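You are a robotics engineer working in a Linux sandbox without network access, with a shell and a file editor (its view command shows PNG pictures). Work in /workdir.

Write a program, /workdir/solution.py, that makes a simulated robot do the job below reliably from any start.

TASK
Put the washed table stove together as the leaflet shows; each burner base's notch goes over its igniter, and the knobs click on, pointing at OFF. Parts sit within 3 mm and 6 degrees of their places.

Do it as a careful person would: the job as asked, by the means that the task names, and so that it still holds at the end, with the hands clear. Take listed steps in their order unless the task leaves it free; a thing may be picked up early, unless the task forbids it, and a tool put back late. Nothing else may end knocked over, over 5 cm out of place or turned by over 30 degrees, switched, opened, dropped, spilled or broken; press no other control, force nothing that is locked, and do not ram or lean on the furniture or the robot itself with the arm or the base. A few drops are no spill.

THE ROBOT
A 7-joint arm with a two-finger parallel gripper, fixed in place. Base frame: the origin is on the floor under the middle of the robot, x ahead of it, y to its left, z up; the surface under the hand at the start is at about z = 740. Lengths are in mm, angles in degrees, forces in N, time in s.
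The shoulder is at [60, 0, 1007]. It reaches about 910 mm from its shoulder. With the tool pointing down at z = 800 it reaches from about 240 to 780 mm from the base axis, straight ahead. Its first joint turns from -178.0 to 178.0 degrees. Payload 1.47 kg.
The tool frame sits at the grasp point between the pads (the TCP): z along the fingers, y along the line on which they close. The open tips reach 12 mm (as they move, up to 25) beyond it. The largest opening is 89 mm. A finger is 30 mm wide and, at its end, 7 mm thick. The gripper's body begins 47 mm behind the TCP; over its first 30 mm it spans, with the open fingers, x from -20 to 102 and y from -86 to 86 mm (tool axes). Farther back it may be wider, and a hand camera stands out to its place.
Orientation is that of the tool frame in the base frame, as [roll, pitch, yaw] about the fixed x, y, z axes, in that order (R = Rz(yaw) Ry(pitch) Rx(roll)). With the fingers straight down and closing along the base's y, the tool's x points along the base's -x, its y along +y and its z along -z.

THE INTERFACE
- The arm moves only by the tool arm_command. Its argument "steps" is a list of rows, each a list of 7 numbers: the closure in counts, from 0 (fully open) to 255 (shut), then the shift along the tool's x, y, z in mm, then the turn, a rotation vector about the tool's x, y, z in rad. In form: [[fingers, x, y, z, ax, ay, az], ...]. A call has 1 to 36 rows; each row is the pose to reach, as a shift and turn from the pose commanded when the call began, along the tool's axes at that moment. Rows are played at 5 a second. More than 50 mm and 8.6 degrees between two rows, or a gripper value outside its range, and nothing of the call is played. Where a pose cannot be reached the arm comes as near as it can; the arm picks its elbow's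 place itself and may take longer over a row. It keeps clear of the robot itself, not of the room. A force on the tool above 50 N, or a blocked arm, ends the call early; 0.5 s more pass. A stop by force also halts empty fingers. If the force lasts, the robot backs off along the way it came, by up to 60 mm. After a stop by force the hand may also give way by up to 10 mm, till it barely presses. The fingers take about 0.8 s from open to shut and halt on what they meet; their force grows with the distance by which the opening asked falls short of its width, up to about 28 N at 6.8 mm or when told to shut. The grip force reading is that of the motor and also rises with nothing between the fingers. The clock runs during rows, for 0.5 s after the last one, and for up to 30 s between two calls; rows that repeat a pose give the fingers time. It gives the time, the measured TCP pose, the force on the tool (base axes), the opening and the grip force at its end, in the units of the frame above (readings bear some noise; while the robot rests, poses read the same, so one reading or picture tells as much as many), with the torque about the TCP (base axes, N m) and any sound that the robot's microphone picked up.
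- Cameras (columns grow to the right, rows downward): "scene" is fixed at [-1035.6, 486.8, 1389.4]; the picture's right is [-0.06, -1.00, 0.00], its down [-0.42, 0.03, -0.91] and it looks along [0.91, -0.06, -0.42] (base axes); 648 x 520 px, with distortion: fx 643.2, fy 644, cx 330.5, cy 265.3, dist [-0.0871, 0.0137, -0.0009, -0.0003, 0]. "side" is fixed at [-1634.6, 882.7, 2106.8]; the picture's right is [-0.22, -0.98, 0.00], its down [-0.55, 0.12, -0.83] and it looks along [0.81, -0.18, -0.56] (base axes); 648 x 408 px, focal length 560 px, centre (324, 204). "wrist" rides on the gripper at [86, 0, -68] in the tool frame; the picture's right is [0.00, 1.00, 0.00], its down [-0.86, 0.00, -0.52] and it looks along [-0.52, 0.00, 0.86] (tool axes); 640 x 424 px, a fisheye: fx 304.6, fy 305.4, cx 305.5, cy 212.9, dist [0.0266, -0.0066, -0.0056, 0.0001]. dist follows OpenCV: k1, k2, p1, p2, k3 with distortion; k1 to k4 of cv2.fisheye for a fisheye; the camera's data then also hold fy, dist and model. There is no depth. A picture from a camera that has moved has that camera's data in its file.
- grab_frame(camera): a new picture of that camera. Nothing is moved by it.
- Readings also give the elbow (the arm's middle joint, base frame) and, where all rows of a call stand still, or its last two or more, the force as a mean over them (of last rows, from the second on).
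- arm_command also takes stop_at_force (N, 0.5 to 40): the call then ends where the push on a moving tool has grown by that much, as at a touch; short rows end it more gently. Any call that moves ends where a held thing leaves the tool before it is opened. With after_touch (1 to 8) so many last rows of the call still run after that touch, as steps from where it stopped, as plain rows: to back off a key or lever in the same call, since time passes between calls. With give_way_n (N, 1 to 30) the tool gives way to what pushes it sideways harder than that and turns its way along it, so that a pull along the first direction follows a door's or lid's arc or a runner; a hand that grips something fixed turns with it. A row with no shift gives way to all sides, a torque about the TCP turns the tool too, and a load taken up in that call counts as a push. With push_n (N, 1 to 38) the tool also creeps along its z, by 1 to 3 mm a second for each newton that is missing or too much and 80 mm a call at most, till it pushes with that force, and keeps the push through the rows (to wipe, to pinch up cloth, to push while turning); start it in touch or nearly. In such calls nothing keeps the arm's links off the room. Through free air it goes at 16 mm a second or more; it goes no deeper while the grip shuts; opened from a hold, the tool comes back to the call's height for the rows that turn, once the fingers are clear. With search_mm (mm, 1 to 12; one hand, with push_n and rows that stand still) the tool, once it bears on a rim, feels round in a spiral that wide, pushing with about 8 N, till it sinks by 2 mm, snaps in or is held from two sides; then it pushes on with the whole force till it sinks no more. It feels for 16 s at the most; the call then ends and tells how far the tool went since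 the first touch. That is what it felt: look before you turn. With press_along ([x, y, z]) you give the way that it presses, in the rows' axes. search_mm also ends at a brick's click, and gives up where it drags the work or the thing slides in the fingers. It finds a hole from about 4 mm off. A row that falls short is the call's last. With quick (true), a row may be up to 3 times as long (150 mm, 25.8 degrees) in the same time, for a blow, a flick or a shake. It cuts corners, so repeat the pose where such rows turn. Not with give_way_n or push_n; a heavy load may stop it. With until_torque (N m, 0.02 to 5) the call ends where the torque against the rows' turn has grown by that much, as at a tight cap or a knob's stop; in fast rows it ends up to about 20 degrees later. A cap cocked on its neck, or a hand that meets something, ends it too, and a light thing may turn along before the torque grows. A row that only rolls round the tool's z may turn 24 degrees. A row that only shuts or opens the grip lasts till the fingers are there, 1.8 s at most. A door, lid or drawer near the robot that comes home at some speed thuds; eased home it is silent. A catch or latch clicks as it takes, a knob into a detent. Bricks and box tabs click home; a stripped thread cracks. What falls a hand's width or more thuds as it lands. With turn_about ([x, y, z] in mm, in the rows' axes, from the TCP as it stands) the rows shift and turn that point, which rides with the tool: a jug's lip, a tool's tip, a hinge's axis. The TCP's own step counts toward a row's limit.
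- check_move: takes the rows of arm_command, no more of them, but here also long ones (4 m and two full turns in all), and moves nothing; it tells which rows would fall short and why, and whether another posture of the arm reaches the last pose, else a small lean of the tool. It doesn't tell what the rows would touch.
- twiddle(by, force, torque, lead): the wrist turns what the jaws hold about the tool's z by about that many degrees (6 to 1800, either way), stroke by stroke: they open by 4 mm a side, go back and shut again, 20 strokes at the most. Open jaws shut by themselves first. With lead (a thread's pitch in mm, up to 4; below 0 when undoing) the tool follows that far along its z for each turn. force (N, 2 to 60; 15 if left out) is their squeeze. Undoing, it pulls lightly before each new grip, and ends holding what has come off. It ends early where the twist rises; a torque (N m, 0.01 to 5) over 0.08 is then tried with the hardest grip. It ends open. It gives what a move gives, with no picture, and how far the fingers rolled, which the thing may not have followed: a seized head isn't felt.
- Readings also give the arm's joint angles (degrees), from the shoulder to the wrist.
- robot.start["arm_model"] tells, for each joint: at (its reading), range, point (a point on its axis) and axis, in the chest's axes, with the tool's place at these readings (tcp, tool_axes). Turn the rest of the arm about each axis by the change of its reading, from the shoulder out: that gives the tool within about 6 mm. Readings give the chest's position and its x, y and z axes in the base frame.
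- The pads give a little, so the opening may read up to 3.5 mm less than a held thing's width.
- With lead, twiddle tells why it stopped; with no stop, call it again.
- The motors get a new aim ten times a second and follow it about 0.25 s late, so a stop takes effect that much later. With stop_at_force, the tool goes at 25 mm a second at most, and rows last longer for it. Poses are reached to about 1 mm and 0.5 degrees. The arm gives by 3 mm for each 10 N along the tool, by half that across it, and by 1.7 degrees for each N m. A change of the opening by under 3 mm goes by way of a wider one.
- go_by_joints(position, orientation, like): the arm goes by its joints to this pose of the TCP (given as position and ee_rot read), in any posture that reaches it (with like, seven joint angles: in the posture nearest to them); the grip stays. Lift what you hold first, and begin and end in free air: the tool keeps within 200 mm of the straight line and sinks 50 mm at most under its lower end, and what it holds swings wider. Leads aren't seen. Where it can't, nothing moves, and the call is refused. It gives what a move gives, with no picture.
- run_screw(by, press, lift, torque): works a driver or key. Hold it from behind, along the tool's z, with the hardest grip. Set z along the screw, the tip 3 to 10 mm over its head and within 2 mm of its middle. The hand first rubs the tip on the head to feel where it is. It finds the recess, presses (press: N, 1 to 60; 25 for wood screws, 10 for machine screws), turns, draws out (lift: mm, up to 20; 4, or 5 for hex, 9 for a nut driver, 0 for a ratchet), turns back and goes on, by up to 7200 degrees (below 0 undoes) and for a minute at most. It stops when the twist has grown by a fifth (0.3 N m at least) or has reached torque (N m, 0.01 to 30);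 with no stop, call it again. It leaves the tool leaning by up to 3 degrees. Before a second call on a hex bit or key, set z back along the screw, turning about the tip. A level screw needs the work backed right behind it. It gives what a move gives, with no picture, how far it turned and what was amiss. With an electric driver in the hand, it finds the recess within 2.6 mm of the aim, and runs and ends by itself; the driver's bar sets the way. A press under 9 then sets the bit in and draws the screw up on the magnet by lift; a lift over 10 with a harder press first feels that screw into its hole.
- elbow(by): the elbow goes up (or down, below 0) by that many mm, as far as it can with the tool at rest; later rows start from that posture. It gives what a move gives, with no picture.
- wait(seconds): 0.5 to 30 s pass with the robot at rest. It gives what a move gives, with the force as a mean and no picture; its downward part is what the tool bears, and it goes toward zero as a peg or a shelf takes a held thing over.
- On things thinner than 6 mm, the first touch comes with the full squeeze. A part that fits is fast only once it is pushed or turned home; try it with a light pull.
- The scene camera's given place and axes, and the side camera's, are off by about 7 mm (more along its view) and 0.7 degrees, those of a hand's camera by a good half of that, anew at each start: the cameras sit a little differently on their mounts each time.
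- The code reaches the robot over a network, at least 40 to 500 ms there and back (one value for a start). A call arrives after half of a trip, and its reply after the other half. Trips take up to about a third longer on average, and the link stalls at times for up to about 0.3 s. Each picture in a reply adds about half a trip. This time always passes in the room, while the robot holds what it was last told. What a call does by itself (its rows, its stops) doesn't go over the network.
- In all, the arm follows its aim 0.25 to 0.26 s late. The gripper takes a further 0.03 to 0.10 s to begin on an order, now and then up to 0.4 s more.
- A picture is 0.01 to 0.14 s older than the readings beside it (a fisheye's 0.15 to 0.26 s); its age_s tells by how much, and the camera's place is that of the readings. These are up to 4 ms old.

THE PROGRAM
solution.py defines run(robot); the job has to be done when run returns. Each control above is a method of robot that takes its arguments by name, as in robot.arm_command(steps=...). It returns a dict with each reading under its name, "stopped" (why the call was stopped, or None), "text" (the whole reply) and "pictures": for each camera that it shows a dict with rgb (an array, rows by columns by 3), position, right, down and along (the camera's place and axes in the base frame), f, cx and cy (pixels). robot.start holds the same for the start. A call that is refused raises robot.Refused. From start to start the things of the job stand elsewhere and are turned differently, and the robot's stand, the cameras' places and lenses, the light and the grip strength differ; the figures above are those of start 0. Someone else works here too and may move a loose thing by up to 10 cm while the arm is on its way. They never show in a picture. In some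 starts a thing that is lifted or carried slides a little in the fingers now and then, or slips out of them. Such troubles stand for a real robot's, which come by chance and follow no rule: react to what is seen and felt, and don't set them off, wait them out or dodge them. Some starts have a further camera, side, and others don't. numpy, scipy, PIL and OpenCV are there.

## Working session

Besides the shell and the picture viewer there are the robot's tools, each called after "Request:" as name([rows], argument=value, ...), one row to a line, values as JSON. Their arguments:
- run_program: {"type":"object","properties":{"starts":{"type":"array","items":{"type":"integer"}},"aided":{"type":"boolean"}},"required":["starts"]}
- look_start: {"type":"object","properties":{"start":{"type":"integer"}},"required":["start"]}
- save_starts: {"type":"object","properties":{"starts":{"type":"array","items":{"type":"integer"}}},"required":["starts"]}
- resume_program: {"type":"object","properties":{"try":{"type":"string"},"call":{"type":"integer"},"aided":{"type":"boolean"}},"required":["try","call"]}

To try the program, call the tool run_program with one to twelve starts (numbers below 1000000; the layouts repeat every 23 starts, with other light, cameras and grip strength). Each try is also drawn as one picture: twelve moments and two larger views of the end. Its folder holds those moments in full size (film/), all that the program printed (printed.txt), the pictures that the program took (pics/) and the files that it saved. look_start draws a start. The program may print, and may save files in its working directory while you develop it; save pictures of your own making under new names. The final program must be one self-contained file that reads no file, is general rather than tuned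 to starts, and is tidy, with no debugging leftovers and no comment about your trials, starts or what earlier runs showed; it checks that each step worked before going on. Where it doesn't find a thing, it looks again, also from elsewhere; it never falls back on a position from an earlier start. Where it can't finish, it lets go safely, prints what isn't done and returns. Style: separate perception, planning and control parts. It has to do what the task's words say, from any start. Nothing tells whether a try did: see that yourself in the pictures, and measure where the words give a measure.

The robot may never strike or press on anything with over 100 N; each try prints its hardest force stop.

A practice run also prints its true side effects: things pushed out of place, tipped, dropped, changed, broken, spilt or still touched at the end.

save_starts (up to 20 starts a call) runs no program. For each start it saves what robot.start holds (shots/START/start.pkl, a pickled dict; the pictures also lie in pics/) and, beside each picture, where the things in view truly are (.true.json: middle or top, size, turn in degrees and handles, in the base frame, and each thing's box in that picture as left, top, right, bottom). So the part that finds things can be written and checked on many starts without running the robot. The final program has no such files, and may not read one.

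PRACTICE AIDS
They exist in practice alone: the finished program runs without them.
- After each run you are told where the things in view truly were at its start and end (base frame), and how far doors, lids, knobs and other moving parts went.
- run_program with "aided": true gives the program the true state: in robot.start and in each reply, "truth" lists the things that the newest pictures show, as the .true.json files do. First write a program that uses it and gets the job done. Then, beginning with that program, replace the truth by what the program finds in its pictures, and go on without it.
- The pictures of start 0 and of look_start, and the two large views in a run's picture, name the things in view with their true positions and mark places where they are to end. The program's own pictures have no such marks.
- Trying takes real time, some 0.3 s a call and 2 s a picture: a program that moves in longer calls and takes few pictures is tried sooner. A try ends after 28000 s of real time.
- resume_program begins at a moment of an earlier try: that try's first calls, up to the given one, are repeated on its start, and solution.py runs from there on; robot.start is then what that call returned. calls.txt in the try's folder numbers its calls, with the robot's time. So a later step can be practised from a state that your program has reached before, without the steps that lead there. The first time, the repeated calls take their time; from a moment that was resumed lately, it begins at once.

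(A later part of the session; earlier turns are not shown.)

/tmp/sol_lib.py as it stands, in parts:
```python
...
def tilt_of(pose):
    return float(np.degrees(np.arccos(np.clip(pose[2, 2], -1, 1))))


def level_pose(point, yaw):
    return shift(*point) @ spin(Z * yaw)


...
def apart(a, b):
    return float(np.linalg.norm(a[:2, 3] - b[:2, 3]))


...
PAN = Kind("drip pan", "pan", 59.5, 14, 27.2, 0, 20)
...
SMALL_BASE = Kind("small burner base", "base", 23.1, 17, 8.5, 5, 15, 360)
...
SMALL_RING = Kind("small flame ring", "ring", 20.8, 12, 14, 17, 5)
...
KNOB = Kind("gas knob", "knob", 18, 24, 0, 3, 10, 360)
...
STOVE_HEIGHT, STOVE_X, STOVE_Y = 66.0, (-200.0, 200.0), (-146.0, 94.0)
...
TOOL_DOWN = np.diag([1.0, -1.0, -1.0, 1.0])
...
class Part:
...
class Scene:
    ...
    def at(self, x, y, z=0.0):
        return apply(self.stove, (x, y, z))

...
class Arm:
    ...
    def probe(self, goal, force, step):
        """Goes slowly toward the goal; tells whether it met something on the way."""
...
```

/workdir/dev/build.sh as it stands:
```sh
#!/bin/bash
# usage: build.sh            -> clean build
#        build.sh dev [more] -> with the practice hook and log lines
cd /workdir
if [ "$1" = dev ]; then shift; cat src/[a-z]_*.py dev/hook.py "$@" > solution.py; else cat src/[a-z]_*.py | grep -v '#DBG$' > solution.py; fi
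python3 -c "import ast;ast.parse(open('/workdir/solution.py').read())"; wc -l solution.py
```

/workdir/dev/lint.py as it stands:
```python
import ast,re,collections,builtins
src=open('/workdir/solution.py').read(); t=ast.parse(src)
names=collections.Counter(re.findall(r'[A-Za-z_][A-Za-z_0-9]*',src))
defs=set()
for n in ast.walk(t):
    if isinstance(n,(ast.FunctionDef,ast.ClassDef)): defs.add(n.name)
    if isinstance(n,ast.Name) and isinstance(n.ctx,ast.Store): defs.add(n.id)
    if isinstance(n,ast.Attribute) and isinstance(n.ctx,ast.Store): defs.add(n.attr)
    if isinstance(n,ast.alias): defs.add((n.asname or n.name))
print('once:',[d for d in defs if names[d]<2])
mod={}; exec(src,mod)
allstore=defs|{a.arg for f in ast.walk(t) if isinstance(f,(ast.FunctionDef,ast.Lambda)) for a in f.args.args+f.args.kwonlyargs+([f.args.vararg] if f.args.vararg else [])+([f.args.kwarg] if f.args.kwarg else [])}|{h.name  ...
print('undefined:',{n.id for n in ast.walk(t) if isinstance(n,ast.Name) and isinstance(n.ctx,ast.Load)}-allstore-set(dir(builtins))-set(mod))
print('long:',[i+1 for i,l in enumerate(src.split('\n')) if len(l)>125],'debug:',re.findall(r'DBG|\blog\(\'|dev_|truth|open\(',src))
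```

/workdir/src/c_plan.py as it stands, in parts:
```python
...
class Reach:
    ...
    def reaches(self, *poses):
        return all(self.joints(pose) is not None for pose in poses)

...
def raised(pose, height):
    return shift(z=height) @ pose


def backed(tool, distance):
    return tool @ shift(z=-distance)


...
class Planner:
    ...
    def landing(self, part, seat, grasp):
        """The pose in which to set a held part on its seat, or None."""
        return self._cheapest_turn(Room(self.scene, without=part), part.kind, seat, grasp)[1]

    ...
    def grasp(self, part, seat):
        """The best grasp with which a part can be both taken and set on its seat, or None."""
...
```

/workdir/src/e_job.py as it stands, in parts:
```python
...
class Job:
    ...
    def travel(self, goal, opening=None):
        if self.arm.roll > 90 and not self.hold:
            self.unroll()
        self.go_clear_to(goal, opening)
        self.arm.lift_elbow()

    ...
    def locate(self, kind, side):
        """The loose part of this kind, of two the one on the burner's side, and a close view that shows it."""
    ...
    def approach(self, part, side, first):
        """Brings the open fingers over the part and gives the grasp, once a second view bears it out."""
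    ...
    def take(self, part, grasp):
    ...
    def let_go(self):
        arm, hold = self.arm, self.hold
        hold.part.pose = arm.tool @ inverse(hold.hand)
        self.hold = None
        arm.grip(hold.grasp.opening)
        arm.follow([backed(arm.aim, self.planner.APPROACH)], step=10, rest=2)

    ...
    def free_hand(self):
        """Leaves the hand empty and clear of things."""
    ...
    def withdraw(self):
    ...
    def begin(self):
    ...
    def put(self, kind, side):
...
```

```bash
cd /workdir; md5sum solution.py; grep -n "stretching\|_cheapest_turn\|limits" src/*.py; cat /tmp/o0 /tmp/o1 | wc -l
```

```text
b0c0f28efaa44d09c9766739195802c5  solution.py
src/c_plan.py:28:        self.limits = self.USUAL
src/c_plan.py:56:                return joints if ((joints > self.limits[0]) & (joints < self.limits[1])).all() else None
src/c_plan.py:249:def stretching(plan):
src/c_plan.py:254:            planner.reach.limits = Reach.UTMOST
src/c_plan.py:256:            planner.reach.limits = Reach.USUAL
src/c_plan.py:281:    def _cheapest_turn(self, room, kind, seat, grasp):
src/c_plan.py:290:    @stretching
src/c_plan.py:293:        return self._cheapest_turn(Room(self.scene, without=part), part.kind, seat, grasp)[1]
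src/c_plan.py:295:    @stretching
src/c_plan.py:313:                cost += self._cheapest_turn(room, part.kind, seat, grasp)[0]
src/c_plan.py:357:    @stretching
20
```

```bash
cd /workdir; cat > dev/x_near.py <<'EOF'

_oseat=seat_of
_SPOT=[None]
def seat_of(scene,kind,side):
    return _SPOT[0] if _SPOT[0] is not None else _oseat(scene,kind,side)
def _try(job,kind,side):
    for attempt in range(4):
        try:
            job.put(kind,side); return True
        except Trouble as e:
            print('  trouble:',str(e)[:70]); job.free_hand()
        except Stuck as e:
            print('  stuck:',e); job.missed.clear(); return False
    return False
_otake=Job.take
def _take(self,part,grasp):
    _otake(self,part,grasp); print('   took',part.kind.name,'lean %.0f'%tilt_of(grasp.hand@TOOL_DOWN),np.round(self.arm.reading['joint angles']))
Job.take=_take
def run(robot):
    job=Job(robot); arm=job.arm; job.begin(); sc=job.scene
    rng=np.random.default_rng(int(abs(sc.stove[0,3])))
    for kind,side in ((KNOB,1),(PAN,1),(SMALL_BASE,1),(SMALL_RING,1)):
        if kind in (KNOB,SMALL_RING):
          for rep in range(2):
            try:
                part,view=job.locate(kind,side); job.planner.tried.clear()
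                # a spot that only the utmost limits reach
                for _ in range(12):
                    x,y=rng.uniform(60,200),rng.uniform(-200,-174)
                    spot=level_pose(sc.at(x,y,-STOVE_HEIGHT),rng.uniform(0,360))
                    if min(apart(spot,p.pose)-p.kind.radius for p in sc.loose if p is not part)<45: continue
                    ghost=Part(kind,spot); keep=sc.parts; sc.parts=[p for p in keep if p is not part]+[ghost]
                    g=job.planner.grasp(ghost,_oseat(sc,kind,side)); sc.parts=keep
                    if g is not None and not arm.reach.reaches(spot@g.hand,backed(spot@g.hand,40)) and job.planner.grasp(part,spot) is not None: break
                else:
                    print('no spot'); break
                _SPOT[0]=spot
                job.take(part,job.approach(part,side,view)); job.missed.clear()
                h=job.hold; land=job.planner.landing(part,spot,h.grasp)
                job.travel(raised(land@h.hand,20)); arm.probe(raised(land@h.hand,-3),3,1.5)
                print(kind.name,'set at %.0f %.0f'%(x,y),np.round(arm.reading['joint angles']))
                job.let_go(); _SPOT[0]=None
            except (Trouble,Stuck) as e:
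                _SPOT[0]=None; print(' setup:',str(e)[:70]); job.free_hand(); job.missed.clear(); continue
            break
        print(kind.name,'ok' if _try(job,kind,side) else 'FAILED',arm.reading['time_s'])
    job.withdraw()
EOF
dev/build.sh dev dev/x_near.py
```

```text
2228 solution.py
```

Request:
run_program(starts=[18,22,13,3], aided=true)

```text
start 18: the program ran to its end; ended at 330 s after 130 calls; force stops 0; side effects: none; picture: runs/046_start18/film.png
truly, at the start (base frame, mm): table stove middle [261.0, 431.0, 783.0], turned -45.0 degrees; drip pan middle [-110.0, 610.0, 755.0], turned -123.0 degrees; large burner base middle [43.0, 579.0, 756.0], turned -70.0 degrees; large flame ring middle [103.0, 639.0, 754.0], turned -45.0 degrees; large burner cap middle [163.0, 699.0, 755.0], turned -45.0 degrees; wire grate middle [29.0, 764.0, 773.0], turned -45.0 degrees; drip pan middle [468.0, 44.0, 755.0], turned 115.0 degrees; small burner base middle [417.0, 174.0, 756.0], turned 49.0 degrees; small flame ring middle [184.0, 248.0, 746.0], turned 34.0 degrees; small burner cap middle [529.0, 332.0, 755.0], turned -45.0 degrees; wire grate middle [691.0, 181.0, 770.0], turned 146.0 degrees; gas knob middle [-34.0, 476.0, 757.0], turned -111.0 degrees; gas knob middle [289.0, 168.0, 752.0], turned 65.0 degrees; large burner board middle [7.0, 679.0, 744.0], turned -45.0 degrees
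truly, at the end (base frame, mm): table stove middle [261.0, 431.0, 783.0], turned -45.0 degrees; drip pan middle [-110.0, 610.0, 755.0], turned -123.0 degrees; large burner base middle [43.0, 579.0, 756.0], turned -70.0 degrees; large flame ring middle [103.0, 639.0, 754.0], turned -45.0 degrees; large burner cap middle [163.0, 699.0, 755.0], turned -45.0 degrees; wire grate middle [29.0, 764.0, 773.0], turned -45.0 degrees; drip pan middle [343.0, 375.0, 813.0], turned 160.0 degrees; small burner base middle [343.0, 375.0, 820.0], turned -45.0 degrees; small flame ring middle [343.0, 375.0, 829.0], turned 3.0 degrees; small burner cap middle [529.0, 332.0, 755.0], turned -45.0 degrees; wire grate middle [691.0, 181.0, 770.0], turned 146.0 degrees; gas knob middle [-34.0, 476.0, 757.0], turned -111.0 degrees; gas knob middle [259.0, 290.0, 821.0], turned -46.0 degrees; table stove leaflet middle [464.0, 639.0, 873.0], turned -46.0 degrees; large burner board middle [7.0, 679.0, 744.0], turned -45.0 degrees; small burner board middle [509.0, 177.0, 744.0], turned -45.0 degrees
no spot
   took gas knob lean 5 [  2. -17.  39. 162.  14.  36. 142.]
gas knob ok 148.1
   took drip pan lean 0 [-27.   5.  25. 141.  -4.  35.   1.]
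drip pan ok 188.4
   took small burner base lean 0 [ 14.   4.  12. 144.  -2.  32. -92.]
small burner base ok 219.3
   took small flame ring lean 5 [ 62. -16.   2. 172.   4.  20. -10.]
small flame ring set at 166 -183 [ 44. -10.   0. 171.  -2.  14.   8.]
   took small flame ring lean 10 [ 41. -17.   6. 175.  11.  12. -12.]
small flame ring ok 327.6

start 22: the program ran to its end; ended at 354 s after 135 calls; force stops 0; side effects: none; picture: runs/046_start22/film.png
truly, at the start (base frame, mm): table stove middle [261.0, 431.0, 783.0], turned -45.0 degrees; drip pan middle [-155.0, 695.0, 755.0], turned 34.0 degrees; large burner base middle [5.0, 543.0, 756.0], turned -122.0 degrees; large flame ring middle [103.0, 639.0, 754.0], turned -45.0 degrees; large burner cap middle [163.0, 699.0, 755.0], turned -45.0 degrees; wire grate middle [29.0, 764.0, 773.0], turned -45.0 degrees; drip pan middle [470.0, 19.0, 755.0], turned -7.0 degrees; small burner base middle [376.0, 188.0, 756.0], turned 94.0 degrees; small flame ring middle [505.0, 301.0, 754.0], turned 179.0 degrees; small burner cap middle [575.0, 352.0, 751.0], turned -168.0 degrees; wire grate middle [657.0, 199.0, 772.0], turned -5.0 degrees; gas knob middle [-33.0, 472.0, 757.0], turned 59.0 degrees; gas knob middle [258.0, 174.0, 752.0], turned 11.0 degrees; small burner board middle [509.0, 177.0, 744.0], turned -45.0 degrees; table stove leaflet middle [463.0, 636.0, 873.0], turned -40.0 degrees
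truly, at the end (base frame, mm): table stove middle [261.0, 431.0, 783.0], turned -45.0 degrees; drip pan middle [-155.0, 695.0, 755.0], turned 34.0 degrees; large burner base middle [5.0, 543.0, 756.0], turned -122.0 degrees; large flame ring middle [103.0, 639.0, 754.0], turned -45.0 degrees; large burner cap middle [163.0, 699.0, 755.0], turned -45.0 degrees; wire grate middle [29.0, 764.0, 773.0], turned -45.0 degrees; drip pan middle [344.0, 374.0, 813.0], turned 35.0 degrees; small burner base middle [344.0, 374.0, 820.0], turned -45.0 degrees; small flame ring middle [343.0, 375.0, 829.0], turned -102.0 degrees; small burner cap middle [575.0, 352.0, 751.0], turned -168.0 degrees; wire grate middle [657.0, 199.0, 772.0], turned -5.0 degrees; gas knob middle [-33.0, 472.0, 757.0], turned 59.0 degrees; gas knob middle [259.0, 290.0, 821.0], turned -46.0 degrees; table stove leaflet middle [463.0, 636.0, 873.0], turned -40.0 degrees; small burner board middle [509.0, 177.0, 744.0], turned -45.0 degrees; large burner board middle [7.0, 679.0, 744.0], turned -45.0 degrees
   took gas knob lean 10 [ 43. -22.  -4. 175.  17.  22. -69.]
gas knob set at 159 -184 [ 40. -11.  11. 174.  27.   9. -37.]
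   took gas knob lean 10 [ 37. -22.  11. 173.  24.  21. -46.]
gas knob ok 178.5
   took drip pan lean 0 [ 31.   4. -20. 141.   3.  35.  -1.]
drip pan ok 215.5
   took small burner base lean 0 [  41.   -1.  -10.  150.   -0.   31. -123.]
small burner base ok 249.8
   took small flame ring lean 10 [ 72.  29. -36. 119.  17.  31.  36.]
small flame ring set at 165 -182 [ 70. -12. -37. 174. -33.   7.  13.]
   took small flame ring lean 10 [ 34. -17.  16. 174.  15.  12.  -6.]
small flame ring ok 351.8

start 13: the program ran to its end; ended at 286 s after 110 calls; force stops 0; side effects: none; picture: runs/046_start13/film.png
truly, at the start (base frame, mm): table stove middle [539.0, 120.0, 783.0], turned -90.0 degrees; drip pan middle [441.0, 515.0, 755.0], turned -90.0 degrees; large burner base middle [490.0, 379.0, 756.0], turned -115.0 degrees; large flame ring middle [575.0, 379.0, 754.0], turned -90.0 degrees; large burner cap middle [659.0, 379.0, 755.0], turned -90.0 degrees; wire grate middle [611.0, 520.0, 773.0], turned -90.0 degrees; drip pan middle [522.0, -353.0, 755.0], turned 86.0 degrees; small burner base middle [522.0, -146.0, 756.0], turned -19.0 degrees; small flame ring middle [408.0, -172.0, 754.0], turned -174.0 degrees; small burner cap middle [659.0, -139.0, 755.0], turned -90.0 degrees; wire grate middle [702.0, -278.0, 772.0], turned 65.0 degrees; gas knob middle [354.0, 374.0, 752.0], turned -154.0 degrees; gas knob middle [372.0, -31.0, 752.0], turned -170.0 degrees; small burner board middle [535.0, -235.0, 744.0], turned -90.0 degrees; table stove leaflet middle [848.0, 99.0, 873.0], turned -81.0 degrees
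truly, at the end (base frame, mm): table stove middle [539.0, 120.0, 783.0], turned -90.0 degrees; drip pan middle [441.0, 515.0, 755.0], turned -90.0 degrees; large burner base middle [490.0, 379.0, 756.0], turned -115.0 degrees; large flame ring middle [575.0, 379.0, 754.0], turned -90.0 degrees; large burner cap middle [659.0, 379.0, 755.0], turned -90.0 degrees; wire grate middle [611.0, 520.0, 773.0], turned -90.0 degrees; drip pan middle [558.0, 23.0, 813.0], turned 131.0 degrees; small burner base middle [557.0, 22.0, 820.0], turned -89.0 degrees; small flame ring middle [558.0, 22.0, 829.0], turned -143.0 degrees; small burner cap middle [659.0, -139.0, 755.0], turned -90.0 degrees; wire grate middle [702.0, -278.0, 772.0], turned 65.0 degrees; gas knob middle [354.0, 374.0, 752.0], turned -154.0 degrees; gas knob middle [438.0, 22.0, 821.0], turned -90.0 degrees; table stove leaflet middle [848.0, 99.0, 873.0], turned -81.0 degrees; small burner board middle [535.0, -235.0, 744.0], turned -90.0 degrees; large burner board middle [535.0, 475.0, 744.0], turned -90.0 degrees
no spot
   took gas knob lean 5 [ -8. -12.   2. 164.   4.  23. -20.]
gas knob ok 140.4
   took drip pan lean 0 [-19.  32. -15. 101.  10.  48.  -8.]
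drip pan ok 179.8
   took small burner base lean 5 [ -2.  17. -16. 126.  16.  36. -82.]
small burner base ok 216.4
no spot
   took small flame ring lean 0 [ -1.   5. -25. 146.   4.  30.   0.]
small flame ring ok 283.7

start 3: the program ran to its end; ended at 307 s after 125 calls; force stops 0; side effects: none; picture: runs/046_start3/film.png
truly, at the start (base frame, mm): table stove middle [289.0, 461.0, 783.0], turned -44.0 degrees; drip pan middle [-91.0, 670.0, 755.0], turned -102.0 degrees; large burner base middle [78.0, 614.0, 756.0], turned -70.0 degrees; large flame ring middle [139.0, 675.0, 754.0], turned -45.0 degrees; large burner cap middle [198.0, 734.0, 755.0], turned -45.0 degrees; wire grate middle [64.0, 800.0, 773.0], turned -45.0 degrees; drip pan middle [506.0, 117.0, 755.0], turned -45.0 degrees; small burner base middle [445.0, 248.0, 756.0], turned -20.0 degrees; small flame ring middle [540.0, 279.0, 754.0], turned -73.0 degrees; small burner cap middle [611.0, 361.0, 755.0], turned 123.0 degrees; wire grate middle [677.0, 201.0, 773.0], turned -60.0 degrees; gas knob middle [-13.0, 553.0, 760.0], turned -136.0 degrees; gas knob middle [371.0, 198.0, 760.0], turned -142.0 degrees; small burner board middle [544.0, 212.0, 744.0], turned -45.0 degrees
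truly, at the end (base frame, mm): table stove middle [289.0, 461.0, 783.0], turned -44.0 degrees; drip pan middle [-91.0, 670.0, 755.0], turned -102.0 degrees; large burner base middle [78.0, 614.0, 756.0], turned -70.0 degrees; large flame ring middle [139.0, 675.0, 754.0], turned -45.0 degrees; large burner cap middle [198.0, 734.0, 755.0], turned -45.0 degrees; wire grate middle [64.0, 800.0, 773.0], turned -45.0 degrees; drip pan middle [372.0, 406.0, 813.0], turned -14.0 degrees; small burner base middle [372.0, 406.0, 820.0], turned -44.0 degrees; small flame ring middle [372.0, 406.0, 829.0], turned -27.0 degrees; small burner cap middle [611.0, 361.0, 755.0], turned 123.0 degrees; wire grate middle [677.0, 201.0, 773.0], turned -60.0 degrees; gas knob middle [-13.0, 553.0, 760.0], turned -136.0 degrees; gas knob middle [288.0, 320.0, 821.0], turned -44.0 degrees; table stove leaflet middle [540.0, 662.0, 873.0], turned -53.0 degrees; large burner board middle [42.0, 714.0, 744.0], turned -45.0 degrees; small burner board middle [544.0, 212.0, 744.0], turned -45.0 degrees
no spot
   took gas knob lean 0 [ -0.  -2.  33. 149.   2.  32.  83.]
gas knob ok 141.7
  trouble: the fingers did not close on it
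   took drip pan lean 0 [-16.  19.  32. 124. -16.  40.   7.]
drip pan ok 214.7
   took small burner base lean 5 [ 21.  13.  10. 133.   4.  33. -72.]
small burner base ok 246.7
no spot
   took small flame ring lean 0 [ 19.  30.  12. 108.  -9.  43.  26.]
small flame ring ok 304.1
```

```bash
cd /workdir; dev/build.sh; python3 dev/lint.py; md5sum solution.py; cp solution.py dev/solution_v5.py; diff dev/solution_v4.py solution.py; cat dev/score.py | head -40
```

```text
2079 solution.py
once: ['run']
undefined: set()
long: [] debug: []
e418812567283a6fff4ac590b8048369  solution.py
1050,1051c1050,1052
<     LOW = np.array([-170, -75, -1, 36, -75, 14, -164])
<     HIGH = np.array([170, 100, 1, 166, 75, 140, 164])
---
>     # The lowest and highest joint angles to plan with: as a rule, and where nothing else will do.
>     USUAL = np.array([[-170, -75, -1, 36, -75, 14, -164], [170, 100, 1, 166, 75, 140, 164]])
>     UTMOST = np.array([[-170, -75, -1, 24, -75, 5, -164], [170, 100, 1, 176, 75, 140, 164]])
1060a1062
>         self.limits = self.USUAL
1088c1090
<                 return joints if ((joints > self.LOW) & (joints < self.HIGH)).all() else None
---
>                 return joints if ((joints > self.limits[0]) & (joints < self.limits[1])).all() else None
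1221c1223
< def upright_grasps(width, low, high, yaws, plays, leans=(0, 10, -10, 20, -20, 28, 36, 44), easy=28):
---
> def upright_grasps(width, low, high, yaws, plays, leans=(0, 5, -5, 10, -10, 20, -20, 28, 36, 44), easy=28):
1280a1283,1294
> def stretching(plan):
>     """Lets a planner's method that finds nothing try again with the arm more stretched or folded."""
>     def attempt(planner, *arguments):
>         found = plan(planner, *arguments)
>         if found is None:
>             planner.reach.limits = Reach.UTMOST
>             found = plan(planner, *arguments)
>             planner.reach.limits = Reach.USUAL
>         return found
>     return attempt
> 
> 
1301c1315
<     def landing(self, kind, seat, grasp, hand, room):
---
>     def _cheapest_turn(self, room, kind, seat, grasp):
1305,1307c1319,1321
<         for pose in sorted(seats, key=lambda pose: abs(self.reach.wind(pose @ hand))):
<             if (self.reach.wind(pose @ hand) / 120) ** 2 < best[0] - 0.05:
<                 best = min(best, (self._hand_cost(room, pose @ hand, grasp, 60), pose), key=lambda pair: pair[0])
---
>         for pose in sorted(seats, key=lambda pose: abs(self.reach.wind(pose @ grasp.hand))):
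>             if (self.reach.wind(pose @ grasp.hand) / 120) ** 2 < best[0] - 0.05:
>                 best = min(best, (self._hand_cost(room, pose @ grasp.hand, grasp, 60), pose), key=lambda pair: pair[0])
1309a1324,1329
>     @stretching
>     def landing(self, part, seat, grasp):
>         """The pose in which to set a held part on its seat, or None."""
>         return self._cheapest_turn(Room(self.scene, without=part), part.kind, seat, grasp)[1]
> 
>     @stretching
1327c1347
<                 cost += self.landing(part.kind, seat, grasp, grasp.hand, room)[0]
---
>                 cost += self._cheapest_turn(room, part.kind, seat, grasp)[0]
1370a1391
>     @stretching
1904c1925
<         seat = self.planner.landing(kind, seat_of(scene, kind, side), hold.grasp, hold.grasp.hand, Room(scene, hold.part))[1]
---
>         seat = self.planner.landing(hold.part, seat_of(scene, kind, side), hold.grasp)
import sys,glob,re,numpy as np
D=[];S=[]
for run in sorted(r for p in sys.argv[1:] for r in glob.glob('/workdir/runs/'+p+'*')):
    try: L=open(run+'/log.txt').read().split('\n')
    except Exception: continue
    ev=[l[:110] for l in L if re.search('TROUB|lost|gone|round|EVERY|NOVIEW|check False|UNROLL|NOGRASP|leaflet',l)]
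    print(run.split('/')[-1]); [print('   ',e) for e in ev]
    for l in L:
        m=re.search(r' down \[(.*?)\]',l)
        if m: D.append([float(x) for x in m[1].split()][:2])
        m=re.search(r' shut \S+ \[(.*?)\]',l)
        if m: S.append([float(x) for x in m[1].split()][:2])
for n,A in (('down',D),('shut',S)):
    r=np.linalg.norm(A,axis=1); print(n,len(r),'median %.2f p90 %.2f p98 %.2f'%tuple(np.percentile(r,(50,90,98))))
```

Request:
run_program(starts=[473,483,484,485,486,487,488,489,490,491,492,493])

```text
start 473: the program ran to its end; ended at 496 s after 288 calls; force stops 0; side effects: none; picture: runs/047_start473/film.png
truly, at the start (base frame, mm): table stove middle [539.0, 120.0, 783.0], turned -90.0 degrees; drip pan middle [441.0, 515.0, 755.0], turned -90.0 degrees; large burner base middle [490.0, 379.0, 756.0], turned -115.0 degrees; large flame ring middle [575.0, 379.0, 754.0], turned -90.0 degrees; large burner cap middle [659.0, 379.0, 755.0], turned -90.0 degrees; wire grate middle [611.0, 520.0, 773.0], turned -90.0 degrees; drip pan middle [522.0, -353.0, 755.0], turned 86.0 degrees; small burner base middle [522.0, -146.0, 756.0], turned -19.0 degrees; small flame ring middle [408.0, -172.0, 754.0], turned -174.0 degrees; small burner cap middle [659.0, -139.0, 755.0], turned -90.0 degrees; wire grate middle [702.0, -278.0, 772.0], turned 65.0 degrees; gas knob middle [354.0, 374.0, 752.0], turned -154.0 degrees; gas knob middle [372.0, -31.0, 752.0], turned -170.0 degrees; small burner board middle [535.0, -235.0, 744.0], turned -90.0 degrees
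truly, at the end (base frame, mm): table stove middle [539.0, 120.0, 783.0], turned -90.0 degrees; drip pan middle [558.0, 218.0, 813.0], turned -119.0 degrees; large burner base middle [558.0, 219.0, 820.0], turned -90.0 degrees; large flame ring middle [558.0, 218.0, 829.0], turned -136.0 degrees; large burner cap middle [557.0, 219.0, 836.0], turned -89.0 degrees; wire grate middle [558.0, 217.0, 831.0], turned -90.0 degrees; drip pan middle [558.0, 21.0, 813.0], turned 132.0 degrees; small burner base middle [557.0, 23.0, 820.0], turned -90.0 degrees; small flame ring middle [558.0, 22.0, 829.0], turned -143.0 degrees; small burner cap middle [558.0, 22.0, 836.0], turned -45.0 degrees; wire grate middle [559.0, 22.0, 831.0], turned 90.0 degrees; gas knob middle [438.0, 218.0, 821.0], turned -89.0 degrees; gas knob middle [438.0, 22.0, 821.0], turned -90.0 degrees; table stove leaflet middle [848.0, 99.0, 873.0], turned -81.0 degrees; large burner board middle [535.0, 475.0, 744.0], turned -90.0 degrees; small burner board middle [535.0, -235.0, 744.0], turned -90.0 degrees
Trouble with the left drip pan: it was not seen again where it had been.
The stove is put together.

start 483: the program ran to its end; ended at 570 s after 286 calls; force stops 0; side effects: none; picture: runs/047_start483/film.png
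truly, at the start (base frame, mm): table stove middle [297.0, 466.0, 783.0], turned -45.0 degrees; drip pan middle [-122.0, 671.0, 755.0], turned -167.0 degrees; large burner base middle [22.0, 627.0, 756.0], turned -156.0 degrees; large flame ring middle [136.0, 667.0, 754.0], turned -44.0 degrees; large burner cap middle [195.0, 727.0, 755.0], turned -44.0 degrees; wire grate middle [60.0, 792.0, 773.0], turned -44.0 degrees; drip pan middle [494.0, 127.0, 755.0], turned 51.0 degrees; small burner base middle [447.0, 244.0, 756.0], turned -22.0 degrees; small flame ring middle [656.0, 383.0, 746.0], turned -93.0 degrees; small burner cap middle [528.0, 283.0, 755.0], turned -135.0 degrees; wire grate middle [632.0, 223.0, 773.0], turned -47.0 degrees; gas knob middle [78.0, 446.0, 752.0], turned -161.0 degrees; gas knob middle [388.0, 189.0, 760.0], turned -77.0 degrees; large burner board middle [39.0, 706.0, 744.0], turned -44.0 degrees
truly, at the end (base frame, mm): table stove middle [297.0, 466.0, 783.0], turned -45.0 degrees; drip pan middle [240.0, 549.0, 813.0], turned 165.0 degrees; large burner base middle [240.0, 549.0, 820.0], turned -45.0 degrees; large flame ring middle [240.0, 550.0, 829.0], turned -87.0 degrees; large burner cap middle [239.0, 549.0, 836.0], turned -60.0 degrees; wire grate middle [240.0, 547.0, 831.0], turned 45.0 degrees; drip pan middle [380.0, 410.0, 813.0], turned 81.0 degrees; small burner base middle [378.0, 410.0, 820.0], turned -47.0 degrees; small flame ring middle [378.0, 410.0, 829.0], turned -74.0 degrees; small burner cap middle [378.0, 410.0, 836.0], turned -61.0 degrees; wire grate middle [379.0, 410.0, 831.0], turned 45.0 degrees; gas knob middle [156.0, 464.0, 821.0], turned -45.0 degrees; gas knob middle [294.0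, 325.0, 821.0], turned -46.0 degrees; table stove leaflet middle [536.0, 663.0, 873.0], turned -39.0 degrees; large burner board middle [39.0, 706.0, 744.0], turned -44.0 degrees; small burner board middle [545.0, 204.0, 744.0], turned -47.0 degrees
The stove is put together.

start 484: the program ran to its end; ended at 500 s after 282 calls; force stops 0; side effects: none; picture: runs/047_start484/film.png
truly, at the start (base frame, mm): table stove middle [367.0, 396.0, 783.0], turned -45.0 degrees; drip pan middle [-10.0, 564.0, 755.0], turned 48.0 degrees; large burner base middle [146.0, 536.0, 756.0], turned -69.0 degrees; large flame ring middle [205.0, 597.0, 754.0], turned -44.0 degrees; large burner cap middle [264.0, 657.0, 755.0], turned -44.0 degrees; wire grate middle [130.0, 722.0, 773.0], turned -44.0 degrees; drip pan middle [551.0, 13.0, 755.0], turned -120.0 degrees; small burner base middle [512.0, 166.0, 756.0], turned -20.0 degrees; small flame ring middle [600.0, 276.0, 754.0], turned 97.0 degrees; small burner cap middle [726.0, 345.0, 747.0], turned 45.0 degrees; wire grate middle [787.0, 148.0, 771.0], turned -71.0 degrees; gas knob middle [73.0, 472.0, 760.0], turned 142.0 degrees; gas knob middle [291.0, 230.0, 752.0], turned -74.0 degrees; table stove leaflet middle [592.0, 609.0, 873.0], turned -32.0 degrees
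truly, at the end (base frame, mm): table stove middle [367.0, 396.0, 783.0], turned -45.0 degrees; drip pan middle [312.0, 477.0, 813.0], turned 18.0 degrees; large burner base middle [311.0, 478.0, 820.0], turned -46.0 degrees; large flame ring middle [312.0, 478.0, 829.0], turned -90.0 degrees; large burner cap middle [311.0, 478.0, 836.0], turned -59.0 degrees; wire grate middle [311.0, 477.0, 831.0], turned -45.0 degrees; drip pan middle [449.0, 340.0, 813.0], turned -90.0 degrees; small burner base middle [449.0, 339.0, 820.0], turned -45.0 degrees; small flame ring middle [449.0, 340.0, 829.0], turned 163.0 degrees; small burner cap middle [450.0, 341.0, 836.0], turned 60.0 degrees; wire grate middle [450.0, 340.0, 831.0], turned -45.0 degrees; gas knob middle [226.0, 393.0, 821.0], turned -45.0 degrees; gas knob middle [365.0, 255.0, 821.0], turned -45.0 degrees; table stove leaflet middle [592.0, 609.0, 873.0], turned -32.0 degrees; large burner board middle [109.0, 636.0, 744.0], turned -44.0 degrees; small burner board middle [612.0, 129.0, 744.0], turned -45.0 degrees
The stove is put together.

start 485: the program ran to its end; ended at 615 s after 297 calls; force stops 0; side effects: none; picture: runs/047_start485/film.png
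truly, at the start (base frame, mm): table stove middle [283.0, 452.0, 783.0], turned -46.0 degrees; drip pan middle [-96.0, 660.0, 755.0], turned -178.0 degrees; large burner base middle [33.0, 594.0, 756.0], turned 21.0 degrees; large flame ring middle [139.0, 675.0, 754.0], turned -45.0 degrees; large burner cap middle [198.0, 734.0, 755.0], turned -45.0 degrees; wire grate middle [64.0, 800.0, 773.0], turned -45.0 degrees; drip pan middle [608.0, 88.0, 755.0], turned -10.0 degrees; small burner base middle [461.0, 255.0, 756.0], turned 108.0 degrees; small flame ring middle [619.0, 418.0, 746.0], turned 74.0 degrees; small burner cap middle [564.0, 368.0, 755.0], turned -45.0 degrees; wire grate middle [678.0, 281.0, 773.0], turned 143.0 degrees; gas knob middle [-34.0, 549.0, 757.0], turned 169.0 degrees; gas knob middle [408.0, 102.0, 757.0], turned 140.0 degrees; small burner board middle [544.0, 212.0, 744.0], turned -45.0 degrees
truly, at the end (base frame, mm): table stove middle [282.0, 452.0, 783.0], turned -46.0 degrees; drip pan middle [229.0, 536.0, 813.0], turned 151.0 degrees; large burner base middle [228.0, 536.0, 820.0], turned -46.0 degrees; large flame ring middle [229.0, 536.0, 829.0], turned -77.0 degrees; large burner cap middle [228.0, 536.0, 836.0], turned -47.0 degrees; wire grate middle [228.0, 537.0, 831.0], turned -46.0 degrees; drip pan middle [363.0, 395.0, 813.0], turned 35.0 degrees; small burner base middle [363.0, 394.0, 820.0], turned -46.0 degrees; small flame ring middle [363.0, 393.0, 829.0], turned -138.0 degrees; small burner cap middle [363.0, 394.0, 836.0], turned -31.0 degrees; wire grate middle [364.0, 393.0, 831.0], turned -136.0 degrees; gas knob middle [141.0, 453.0, 821.0], turned -46.0 degrees; gas knob middle [277.0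, 311.0, 821.0], turned -46.0 degrees; table stove leaflet middle [488.0, 657.0, 873.0], turned -45.0 degrees; large burner board middle [42.0, 714.0, 744.0], turned -45.0 degrees; small burner board middle [545.0, 212.0, 744.0], turned -45.0 degrees
Trouble with the right small burner base: the fingers did not close on it.
The stove is put together.

start 486: the program ran to its end; ended at 505 s after 280 calls; force stops 0; side effects: none; picture: runs/047_start486/film.png
truly, at the start (base frame, mm): table stove middle [289.0, 461.0, 783.0], turned -44.0 degrees; drip pan middle [-91.0, 670.0, 755.0], turned -102.0 degrees; large burner base middle [78.0, 614.0, 756.0], turned -70.0 degrees; large flame ring middle [139.0, 675.0, 754.0], turned -45.0 degrees; large burner cap middle [198.0, 734.0, 755.0], turned -45.0 degrees; wire grate middle [64.0, 800.0, 773.0], turned -45.0 degrees; drip pan middle [506.0, 117.0, 755.0], turned -45.0 degrees; small burner base middle [445.0, 248.0, 756.0], turned -20.0 degrees; small flame ring middle [540.0, 279.0, 754.0], turned -73.0 degrees; small burner cap middle [611.0, 361.0, 755.0], turned 123.0 degrees; wire grate middle [677.0, 201.0, 773.0], turned -60.0 degrees; gas knob middle [-13.0, 553.0, 760.0], turned -136.0 degrees; gas knob middle [371.0, 198.0, 760.0], turned -142.0 degrees; small burner board middle [544.0, 212.0, 744.0], turned -45.0 degrees; table stove leaflet middle [540.0, 662.0, 873.0], turned -53.0 degrees
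truly, at the end (base frame, mm): table stove middle [289.0, 461.0, 783.0], turned -44.0 degrees; drip pan middle [232.0, 544.0, 813.0], turned -135.0 degrees; large burner base middle [231.0, 542.0, 820.0], turned -44.0 degrees; large flame ring middle [231.0, 542.0, 829.0], turned -95.0 degrees; large burner cap middle [231.0, 541.0, 836.0], turned -56.0 degrees; wire grate middle [233.0, 543.0, 831.0], turned 46.0 degrees; drip pan middle [373.0, 405.0, 813.0], turned 0.0 degrees; small burner base middle [372.0, 406.0, 820.0], turned -44.0 degrees; small flame ring middle [372.0, 406.0, 829.0], turned -27.0 degrees; small burner cap middle [372.0, 406.0, 836.0], turned 139.0 degrees; wire grate middle [372.0, 406.0, 831.0], turned 46.0 degrees; gas knob middle [148.0, 457.0, 821.0], turned -44.0 degrees; gas knob middle [288.0, 320.0, 821.0], turned -44.0 degrees; table stove leaflet middle [540.0, 662.0, 873.0], turned -53.0 degrees; large burner board middle [42.0, 714.0, 744.0], turned -45.0 degrees; small burner board middle [544.0, 212.0, 744.0], turned -45.0 degrees
The stove is put together.

start 487: the program ran to its end; ended at 532 s after 279 calls; force stops 0; side effects: none; picture: runs/047_start487/film.png
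truly, at the start (base frame, mm): table stove middle [540.0, 170.0, 783.0], turned -90.0 degrees; drip pan middle [441.0, 565.0, 755.0], turned -90.0 degrees; large burner base middle [490.0, 429.0, 756.0], turned -115.0 degrees; large flame ring middle [575.0, 429.0, 754.0], turned -90.0 degrees; large burner cap middle [659.0, 429.0, 755.0], turned -90.0 degrees; wire grate middle [611.0, 570.0, 773.0], turned -90.0 degrees; drip pan middle [391.0, -227.0, 755.0], turned 58.0 degrees; small burner base middle [512.0, -103.0, 756.0], turned 92.0 degrees; small flame ring middle [368.0, 79.0, 746.0], turned 73.0 degrees; small burner cap middle [659.0, -89.0, 755.0], turned -90.0 degrees; wire grate middle [684.0, -254.0, 772.0], turned 151.0 degrees; gas knob middle [376.0, 458.0, 760.0], turned -122.0 degrees; gas knob middle [360.0, -42.0, 752.0], turned -128.0 degrees; large burner board middle [535.0, 525.0, 744.0], turned -90.0 degrees
truly, at the end (base frame, mm): table stove middle [539.0, 170.0, 783.0], turned -90.0 degrees; drip pan middle [558.0, 267.0, 813.0], turned -119.0 degrees; large burner base middle [558.0, 269.0, 820.0], turned -90.0 degrees; large flame ring middle [557.0, 268.0, 829.0], turned -136.0 degrees; large burner cap middle [557.0, 268.0, 836.0], turned -105.0 degrees; wire grate middle [558.0, 267.0, 831.0], turned 179.0 degrees; drip pan middle [558.0, 73.0, 813.0], turned 103.0 degrees; small burner base middle [558.0, 72.0, 820.0], turned -90.0 degrees; small flame ring middle [558.0, 72.0, 829.0], turned -93.0 degrees; small burner cap middle [558.0, 72.0, 836.0], turned -45.0 degrees; wire grate middle [557.0, 72.0, 831.0], turned -180.0 degrees; gas knob middle [438.0, 268.0, 821.0], turned -90.0 degrees; gas knob middle [438.0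, 72.0, 821.0], turned -90.0 degrees; table stove leaflet middle [835.0, 119.0, 873.0], turned -84.0 degrees; small burner board middle [535.0, -185.0, 744.0], turned -90.0 degrees; large burner board middle [535.0, 525.0, 744.0], turned -90.0 degrees
The stove is put together.

start 488: the program ran to its end; ended at 566 s after 274 calls; force stops 0; side effects: none; picture: runs/047_start488/film.png
truly, at the start (base frame, mm): table stove middle [367.0, 396.0, 783.0], turned -45.0 degrees; drip pan middle [-19.0, 583.0, 755.0], turned -144.0 degrees; large burner base middle [131.0, 555.0, 756.0], turned -148.0 degrees; large flame ring middle [209.0, 604.0, 754.0], turned -45.0 degrees; large burner cap middle [269.0, 663.0, 755.0], turned -45.0 degrees; wire grate middle [135.0, 729.0, 773.0], turned -45.0 degrees; drip pan middle [645.0, 67.0, 755.0], turned -31.0 degrees; small burner base middle [527.0, 161.0, 756.0], turned 66.0 degrees; small flame ring middle [304.0, 214.0, 746.0], turned 131.0 degrees; small burner cap middle [624.0, 292.0, 755.0], turned -43.0 degrees; wire grate middle [752.0, 257.0, 771.0], turned -135.0 degrees; gas knob middle [42.0, 488.0, 760.0], turned 128.0 degrees; gas knob middle [486.0, 65.0, 760.0], turned -81.0 degrees; small burner board middle [611.0, 136.0, 744.0], turned -43.0 degrees
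truly, at the end (base frame, mm): table stove middle [367.0, 396.0, 783.0], turned -45.0 degrees; drip pan middle [310.0, 478.0, 813.0], turned -174.0 degrees; large burner base middle [311.0, 478.0, 820.0], turned -46.0 degrees; large flame ring middle [311.0, 477.0, 829.0], turned -90.0 degrees; large burner cap middle [310.0, 478.0, 836.0], turned -60.0 degrees; wire grate middle [311.0, 478.0, 831.0], turned -45.0 degrees; drip pan middle [449.0, 340.0, 813.0], turned 0.0 degrees; small burner base middle [449.0, 339.0, 820.0], turned -45.0 degrees; small flame ring middle [449.0, 340.0, 829.0], turned -38.0 degrees; small burner cap middle [449.0, 339.0, 836.0], turned 4.0 degrees; wire grate middle [450.0, 340.0, 831.0], turned -135.0 degrees; gas knob middle [226.0, 393.0, 821.0], turned -45.0 degrees; gas knob middle [365.0, 254.0, 821.0], turned -44.0 degrees; table stove leaflet middle [596.0, 589.0, 873.0], turned -43.0 degrees; large burner board middle [113.0, 643.0, 744.0], turned -45.0 degrees; small burner board middle [611.0, 136.0, 744.0], turned -43.0 degrees
The stove is put together.

start 489: the program ran to its end; ended at 590 s after 294 calls; force stops 0; side effects: none; picture: runs/047_start489/film.png
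truly, at the start (base frame, mm): table stove middle [358.0, 383.0, 783.0], turned -44.0 degrees; drip pan middle [-11.0, 586.0, 755.0], turned 97.0 degrees; large burner base middle [149.0, 544.0, 756.0], turned -70.0 degrees; large flame ring middle [209.0, 604.0, 754.0], turned -45.0 degrees; large burner cap middle [269.0, 663.0, 755.0], turned -45.0 degrees; wire grate middle [135.0, 729.0, 773.0], turned -45.0 degrees; drip pan middle [574.0, 18.0, 755.0], turned 50.0 degrees; small burner base middle [513.0, 174.0, 756.0], turned -20.0 degrees; small flame ring middle [605.0, 208.0, 754.0], turned -9.0 degrees; small burner cap middle [644.0, 264.0, 755.0], turned 46.0 degrees; wire grate middle [770.0, 118.0, 772.0], turned -116.0 degrees; gas knob middle [59.0, 479.0, 760.0], turned 155.0 degrees; gas knob middle [457.0, 117.0, 760.0], turned -75.0 degrees
truly, at the end (base frame, mm): table stove middle [358.0, 383.0, 783.0], turned -44.0 degrees; drip pan middle [302.0, 465.0, 813.0], turned 69.0 degrees; large burner base middle [300.0, 464.0, 820.0], turned -45.0 degrees; large flame ring middle [300.0, 465.0, 829.0], turned -89.0 degrees; large burner cap middle [300.0, 465.0, 836.0], turned -59.0 degrees; wire grate middle [300.0, 464.0, 831.0], turned -44.0 degrees; drip pan middle [441.0, 329.0, 813.0], turned 81.0 degrees; small burner base middle [442.0, 328.0, 820.0], turned -45.0 degrees; small flame ring middle [442.0, 329.0, 829.0], turned 6.0 degrees; small burner cap middle [442.0, 329.0, 836.0], turned 63.0 degrees; wire grate middle [442.0, 329.0, 831.0], turned -134.0 degrees; gas knob middle [217.0, 378.0, 821.0], turned -44.0 degrees; gas knob middle [358.0, 242.0, 821.0], turned -44.0 degrees; table stove leaflet middle [611.0, 587.0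, 873.0], turned -39.0 degrees; small burner board middle [613.0, 138.0, 744.0], turned -45.0 degrees; large burner board middle [113.0, 643.0, 744.0], turned -45.0 degrees
Trouble with the right drip pan: it has slipped out.
The stove is put together.

start 490: the program ran to its end; ended at 652 s after 293 calls; force stops 0; side effects: none; picture: runs/047_start490/film.png
truly, at the start (base frame, mm): table stove middle [539.0, 170.0, 783.0], turned -90.0 degrees; drip pan middle [396.0, 594.0, 755.0], turned 1.0 degrees; large burner base middle [490.0, 429.0, 756.0], turned -115.0 degrees; large flame ring middle [575.0, 429.0, 754.0], turned -90.0 degrees; large burner cap middle [659.0, 429.0, 755.0], turned -90.0 degrees; wire grate middle [611.0, 570.0, 773.0], turned -90.0 degrees; drip pan middle [425.0, -246.0, 755.0], turned -173.0 degrees; small burner base middle [525.0, -85.0, 756.0], turned -156.0 degrees; small flame ring middle [348.0, 164.0, 746.0], turned -45.0 degrees; small burner cap middle [760.0, -135.0, 747.0], turned 51.0 degrees; wire grate middle [602.0, -315.0, 773.0], turned 18.0 degrees; gas knob middle [355.0, 429.0, 752.0], turned -31.0 degrees; gas knob middle [401.0, -132.0, 760.0], turned -16.0 degrees; small burner board middle [525.0, -182.0, 744.0], turned -90.0 degrees
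truly, at the end (base frame, mm): table stove middle [539.0, 170.0, 783.0], turned -90.0 degrees; drip pan middle [558.0, 267.0, 813.0], turned -28.0 degrees; large burner base middle [557.0, 268.0, 820.0], turned -91.0 degrees; large flame ring middle [558.0, 269.0, 829.0], turned -136.0 degrees; large burner cap middle [557.0, 269.0, 836.0], turned -105.0 degrees; wire grate middle [557.0, 269.0, 831.0], turned 180.0 degrees; drip pan middle [557.0, 72.0, 813.0], turned -128.0 degrees; small burner base middle [557.0, 73.0, 820.0], turned -90.0 degrees; small flame ring middle [558.0, 72.0, 829.0], turned -60.0 degrees; small burner cap middle [557.0, 72.0, 836.0], turned 156.0 degrees; wire grate middle [558.0, 72.0, 831.0], turned 90.0 degrees; gas knob middle [438.0, 268.0, 821.0], turned -90.0 degrees; gas knob middle [438.0, 72.0, 821.0], turned -89.0 degrees; table stove leaflet middle [849.0, 134.0, 873.0], turned -90.0 degrees; small burner board middle [525.0, -182.0, 744.0], turned -90.0 degrees; large burner board middle [535.0, 525.0, 744.0], turned -90.0 degrees
Trouble with the left drip pan: it has slipped out.
The stove is put together.

start 491: the program ran to its end; ended at 518 s after 284 calls; force stops 0; side effects: none; picture: runs/047_start491/film.png
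truly, at the start (base frame, mm): table stove middle [431.0, -403.0, 783.0], turned -135.0 degrees; drip pan middle [658.0, -1.0, 755.0], turned -12.0 degrees; large burner base middle [579.0, -184.0, 756.0], turned -160.0 degrees; large flame ring middle [399.0, -184.0, 746.0], turned 108.0 degrees; large burner cap middle [699.0, -304.0, 755.0], turned -135.0 degrees; wire grate middle [764.0, -171.0, 773.0], turned -135.0 degrees; drip pan middle [51.0, -613.0, 755.0], turned 8.0 degrees; small burner base middle [213.0, -551.0, 756.0], turned -110.0 degrees; small flame ring middle [273.0, -611.0, 754.0], turned -135.0 degrees; small burner cap middle [332.0, -670.0, 755.0], turned -135.0 degrees; wire grate middle [203.0, -825.0, 770.0], turned -6.0 degrees; gas knob middle [518.0, -88.0, 760.0], turned 65.0 degrees; gas knob middle [187.0, -489.0, 760.0], turned -133.0 degrees
truly, at the end (base frame, mm): table stove middle [431.0, -403.0, 783.0], turned -135.0 degrees; drip pan middle [513.0, -347.0, 813.0], turned -43.0 degrees; large burner base middle [513.0, -347.0, 820.0], turned -136.0 degrees; large flame ring middle [514.0, -348.0, 829.0], turned 137.0 degrees; large burner cap middle [514.0, -347.0, 836.0], turned -150.0 degrees; wire grate middle [513.0, -346.0, 831.0], turned -135.0 degrees; drip pan middle [374.0, -485.0, 813.0], turned 53.0 degrees; small burner base middle [375.0, -485.0, 820.0], turned -135.0 degrees; small flame ring middle [375.0, -485.0, 829.0], turned -75.0 degrees; small burner cap middle [375.0, -485.0, 836.0], turned -119.0 degrees; wire grate middle [375.0, -484.0, 831.0], turned -44.0 degrees; gas knob middle [428.0, -262.0, 821.0], turned -135.0 degrees; gas knob middle [290.0, -400.0, 821.0], turned -135.0 degrees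; table stove leaflet middle [654.0, -617.0, 873.0], turned -127.0 degrees; small burner board middle [177.0, -651.0, 744.0], turned -135.0 degrees; large burner board middle [679.0, -149.0, 744.0], turned -135.0 degrees
The stove is put together.

start 492: the program ran to its end; ended at 532 s after 278 calls; force stops 0; side effects: none; picture: runs/047_start492/film.png
truly, at the start (base frame, mm): table stove middle [367.0, 396.0, 783.0], turned -45.0 degrees; drip pan middle [-13.0, 570.0, 755.0], turned -17.0 degrees; large burner base middle [149.0, 544.0, 756.0], turned -70.0 degrees; large flame ring middle [209.0, 604.0, 754.0], turned -45.0 degrees; large burner cap middle [269.0, 663.0, 755.0], turned -45.0 degrees; wire grate middle [135.0, 729.0, 773.0], turned -45.0 degrees; drip pan middle [598.0, -37.0, 755.0], turned -73.0 degrees; small burner base middle [524.0, 196.0, 756.0], turned -20.0 degrees; small flame ring middle [706.0, 330.0, 746.0], turned -165.0 degrees; small burner cap middle [635.0, 297.0, 755.0], turned -45.0 degrees; wire grate middle [779.0, 158.0, 771.0], turned 168.0 degrees; gas knob middle [124.0, 392.0, 752.0], turned 75.0 degrees; gas knob middle [472.0, 93.0, 760.0], turned -16.0 degrees; small burner board middle [615.0, 141.0, 744.0], turned -45.0 degrees
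truly, at the end (base frame, mm): table stove middle [367.0, 396.0, 783.0], turned -45.0 degrees; drip pan middle [312.0, 478.0, 813.0], turned -48.0 degrees; large burner base middle [312.0, 478.0, 820.0], turned -45.0 degrees; large flame ring middle [312.0, 478.0, 829.0], turned -90.0 degrees; large burner cap middle [311.0, 477.0, 836.0], turned -61.0 degrees; wire grate middle [311.0, 478.0, 831.0], turned -45.0 degrees; drip pan middle [449.0, 339.0, 813.0], turned -27.0 degrees; small burner base middle [449.0, 340.0, 820.0], turned -45.0 degrees; small flame ring middle [449.0, 340.0, 829.0], turned 179.0 degrees; small burner cap middle [449.0, 340.0, 836.0], turned -30.0 degrees; wire grate middle [450.0, 340.0, 831.0], turned 135.0 degrees; gas knob middle [226.0, 393.0, 821.0], turned -46.0 degrees; gas knob middle [365.0, 255.0, 821.0], turned -46.0 degrees; table stove leaflet middle [572.0, 595.0, 873.0], turned -44.0 degrees; large burner board middle [113.0, 643.0, 744.0], turned -45.0 degrees; small burner board middle [615.0, 141.0, 744.0], turned -45.0 degrees
The stove is put together.

start 493: the program ran to its end; ended at 528 s after 282 calls; force stops 0; side effects: none; picture: runs/047_start493/film.png
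truly, at the start (base frame, mm): table stove middle [540.0, 20.0, 783.0], turned -90.0 degrees; drip pan middle [397.0, 432.0, 755.0], turned 91.0 degrees; large burner base middle [450.0, 284.0, 756.0], turned 65.0 degrees; large flame ring middle [575.0, 279.0, 754.0], turned -90.0 degrees; large burner cap middle [659.0, 279.0, 755.0], turned -90.0 degrees; wire grate middle [611.0, 420.0, 773.0], turned -90.0 degrees; drip pan middle [410.0, -367.0, 755.0], turned -35.0 degrees; small burner base middle [482.0, -240.0, 756.0], turned -139.0 degrees; small flame ring middle [360.0, -107.0, 746.0], turned -89.0 degrees; small burner cap middle [762.0, -236.0, 747.0], turned -147.0 degrees; wire grate middle [644.0, -473.0, 771.0], turned -129.0 degrees; gas knob middle [360.0, 217.0, 752.0], turned -106.0 degrees; gas knob middle [380.0, -238.0, 760.0], turned -137.0 degrees; large burner board middle [535.0, 375.0, 744.0], turned -90.0 degrees
truly, at the end (base frame, mm): table stove middle [540.0, 20.0, 783.0], turned -90.0 degrees; drip pan middle [558.0, 119.0, 813.0], turned 47.0 degrees; large burner base middle [558.0, 118.0, 820.0], turned -90.0 degrees; large flame ring middle [557.0, 118.0, 829.0], turned -151.0 degrees; large burner cap middle [558.0, 118.0, 836.0], turned -105.0 degrees; wire grate middle [557.0, 118.0, 831.0], turned -90.0 degrees; drip pan middle [558.0, -79.0, 813.0], turned 10.0 degrees; small burner base middle [558.0, -78.0, 820.0], turned -90.0 degrees; small flame ring middle [557.0, -78.0, 829.0], turned -74.0 degrees; small burner cap middle [558.0, -78.0, 836.0], turned -27.0 degrees; wire grate middle [559.0, -77.0, 831.0], turned -90.0 degrees; gas knob middle [438.0, 118.0, 821.0], turned -90.0 degrees; gas knob middle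 [438.0, -78.0, 821.0], turned -89.0 degrees; table stove leaflet middle [821.0, 26.0, 873.0], turned -87.0 degrees; small burner board middle [535.0, -335.0, 744.0], turned -90.0 degrees; large burner board middle [535.0, 375.0, 744.0], turned -90.0 degrees
The stove is put together.
```

```bash
cd /workdir; ls runs/047_start490 | head; cat runs/047_start490/printed.txt | head -5; cat tab.py | head -20
```

```text
calls.txt
film
film.png
pics
printed.txt
solution.py
Trouble with the left drip pan: it has slipped out.
The stove is put together.
import json,pickle,numpy as np,cv2,glob
ims=[];ws=[]
for s in range(23):
  T={}
  for f in glob.glob(f'shots/{s}/pics/*.true.json'):
    for t in json.load(open(f))['things']: T[(t['name'],tuple(t['centre']))]=t
  st=[t for t in T.values() if t['name']=='table stove'][0]
  S=pickle.load(open(f'shots/{s}/start.pkl','rb'))
  print('==',s,'stove',st['centre'],st['size'],st['yaw'],st['foot_top_z'],'tcp',S['position'],S['ee_rot'],list(S['pictures']), S['chest position'], S['joint angles'])
  a=np.radians(st['yaw']);R=np.array([[np.cos(a),np.sin(a)],[-np.sin(a),np.cos(a)]])
  out=[]
  for t in T.values():
    if t is st: continue
    p=R@(np.array(t['centre'][:2])-st['centre'][:2])
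    out.append('%s(%d,%d,z%d,y%d,t%d,r%d)'%(t['name'].replace('burner ','').replace('large','L').replace('small','S'),p[0],p[1],t['foot_top_z'][0],(t['yaw']-st['yaw']+180)%360-180,t['tilt'],np.hypot(*t['centre'][:2])))
  print('   ',' '.join(out))
  ims.append(cv2.resize(S['pictures']['scene']['rgb'][...,::-1],(486,390),interpolation=cv2.INTER_AREA))
  ws.append(cv2.resize(S['pictures']['wrist']['rgb'][...,::-1],(480,318),interpolation=cv2.INTER_AREA))
for n,L in (('scenes',ims),('wrists',ws)):
  L.append(L[0]*0)
```

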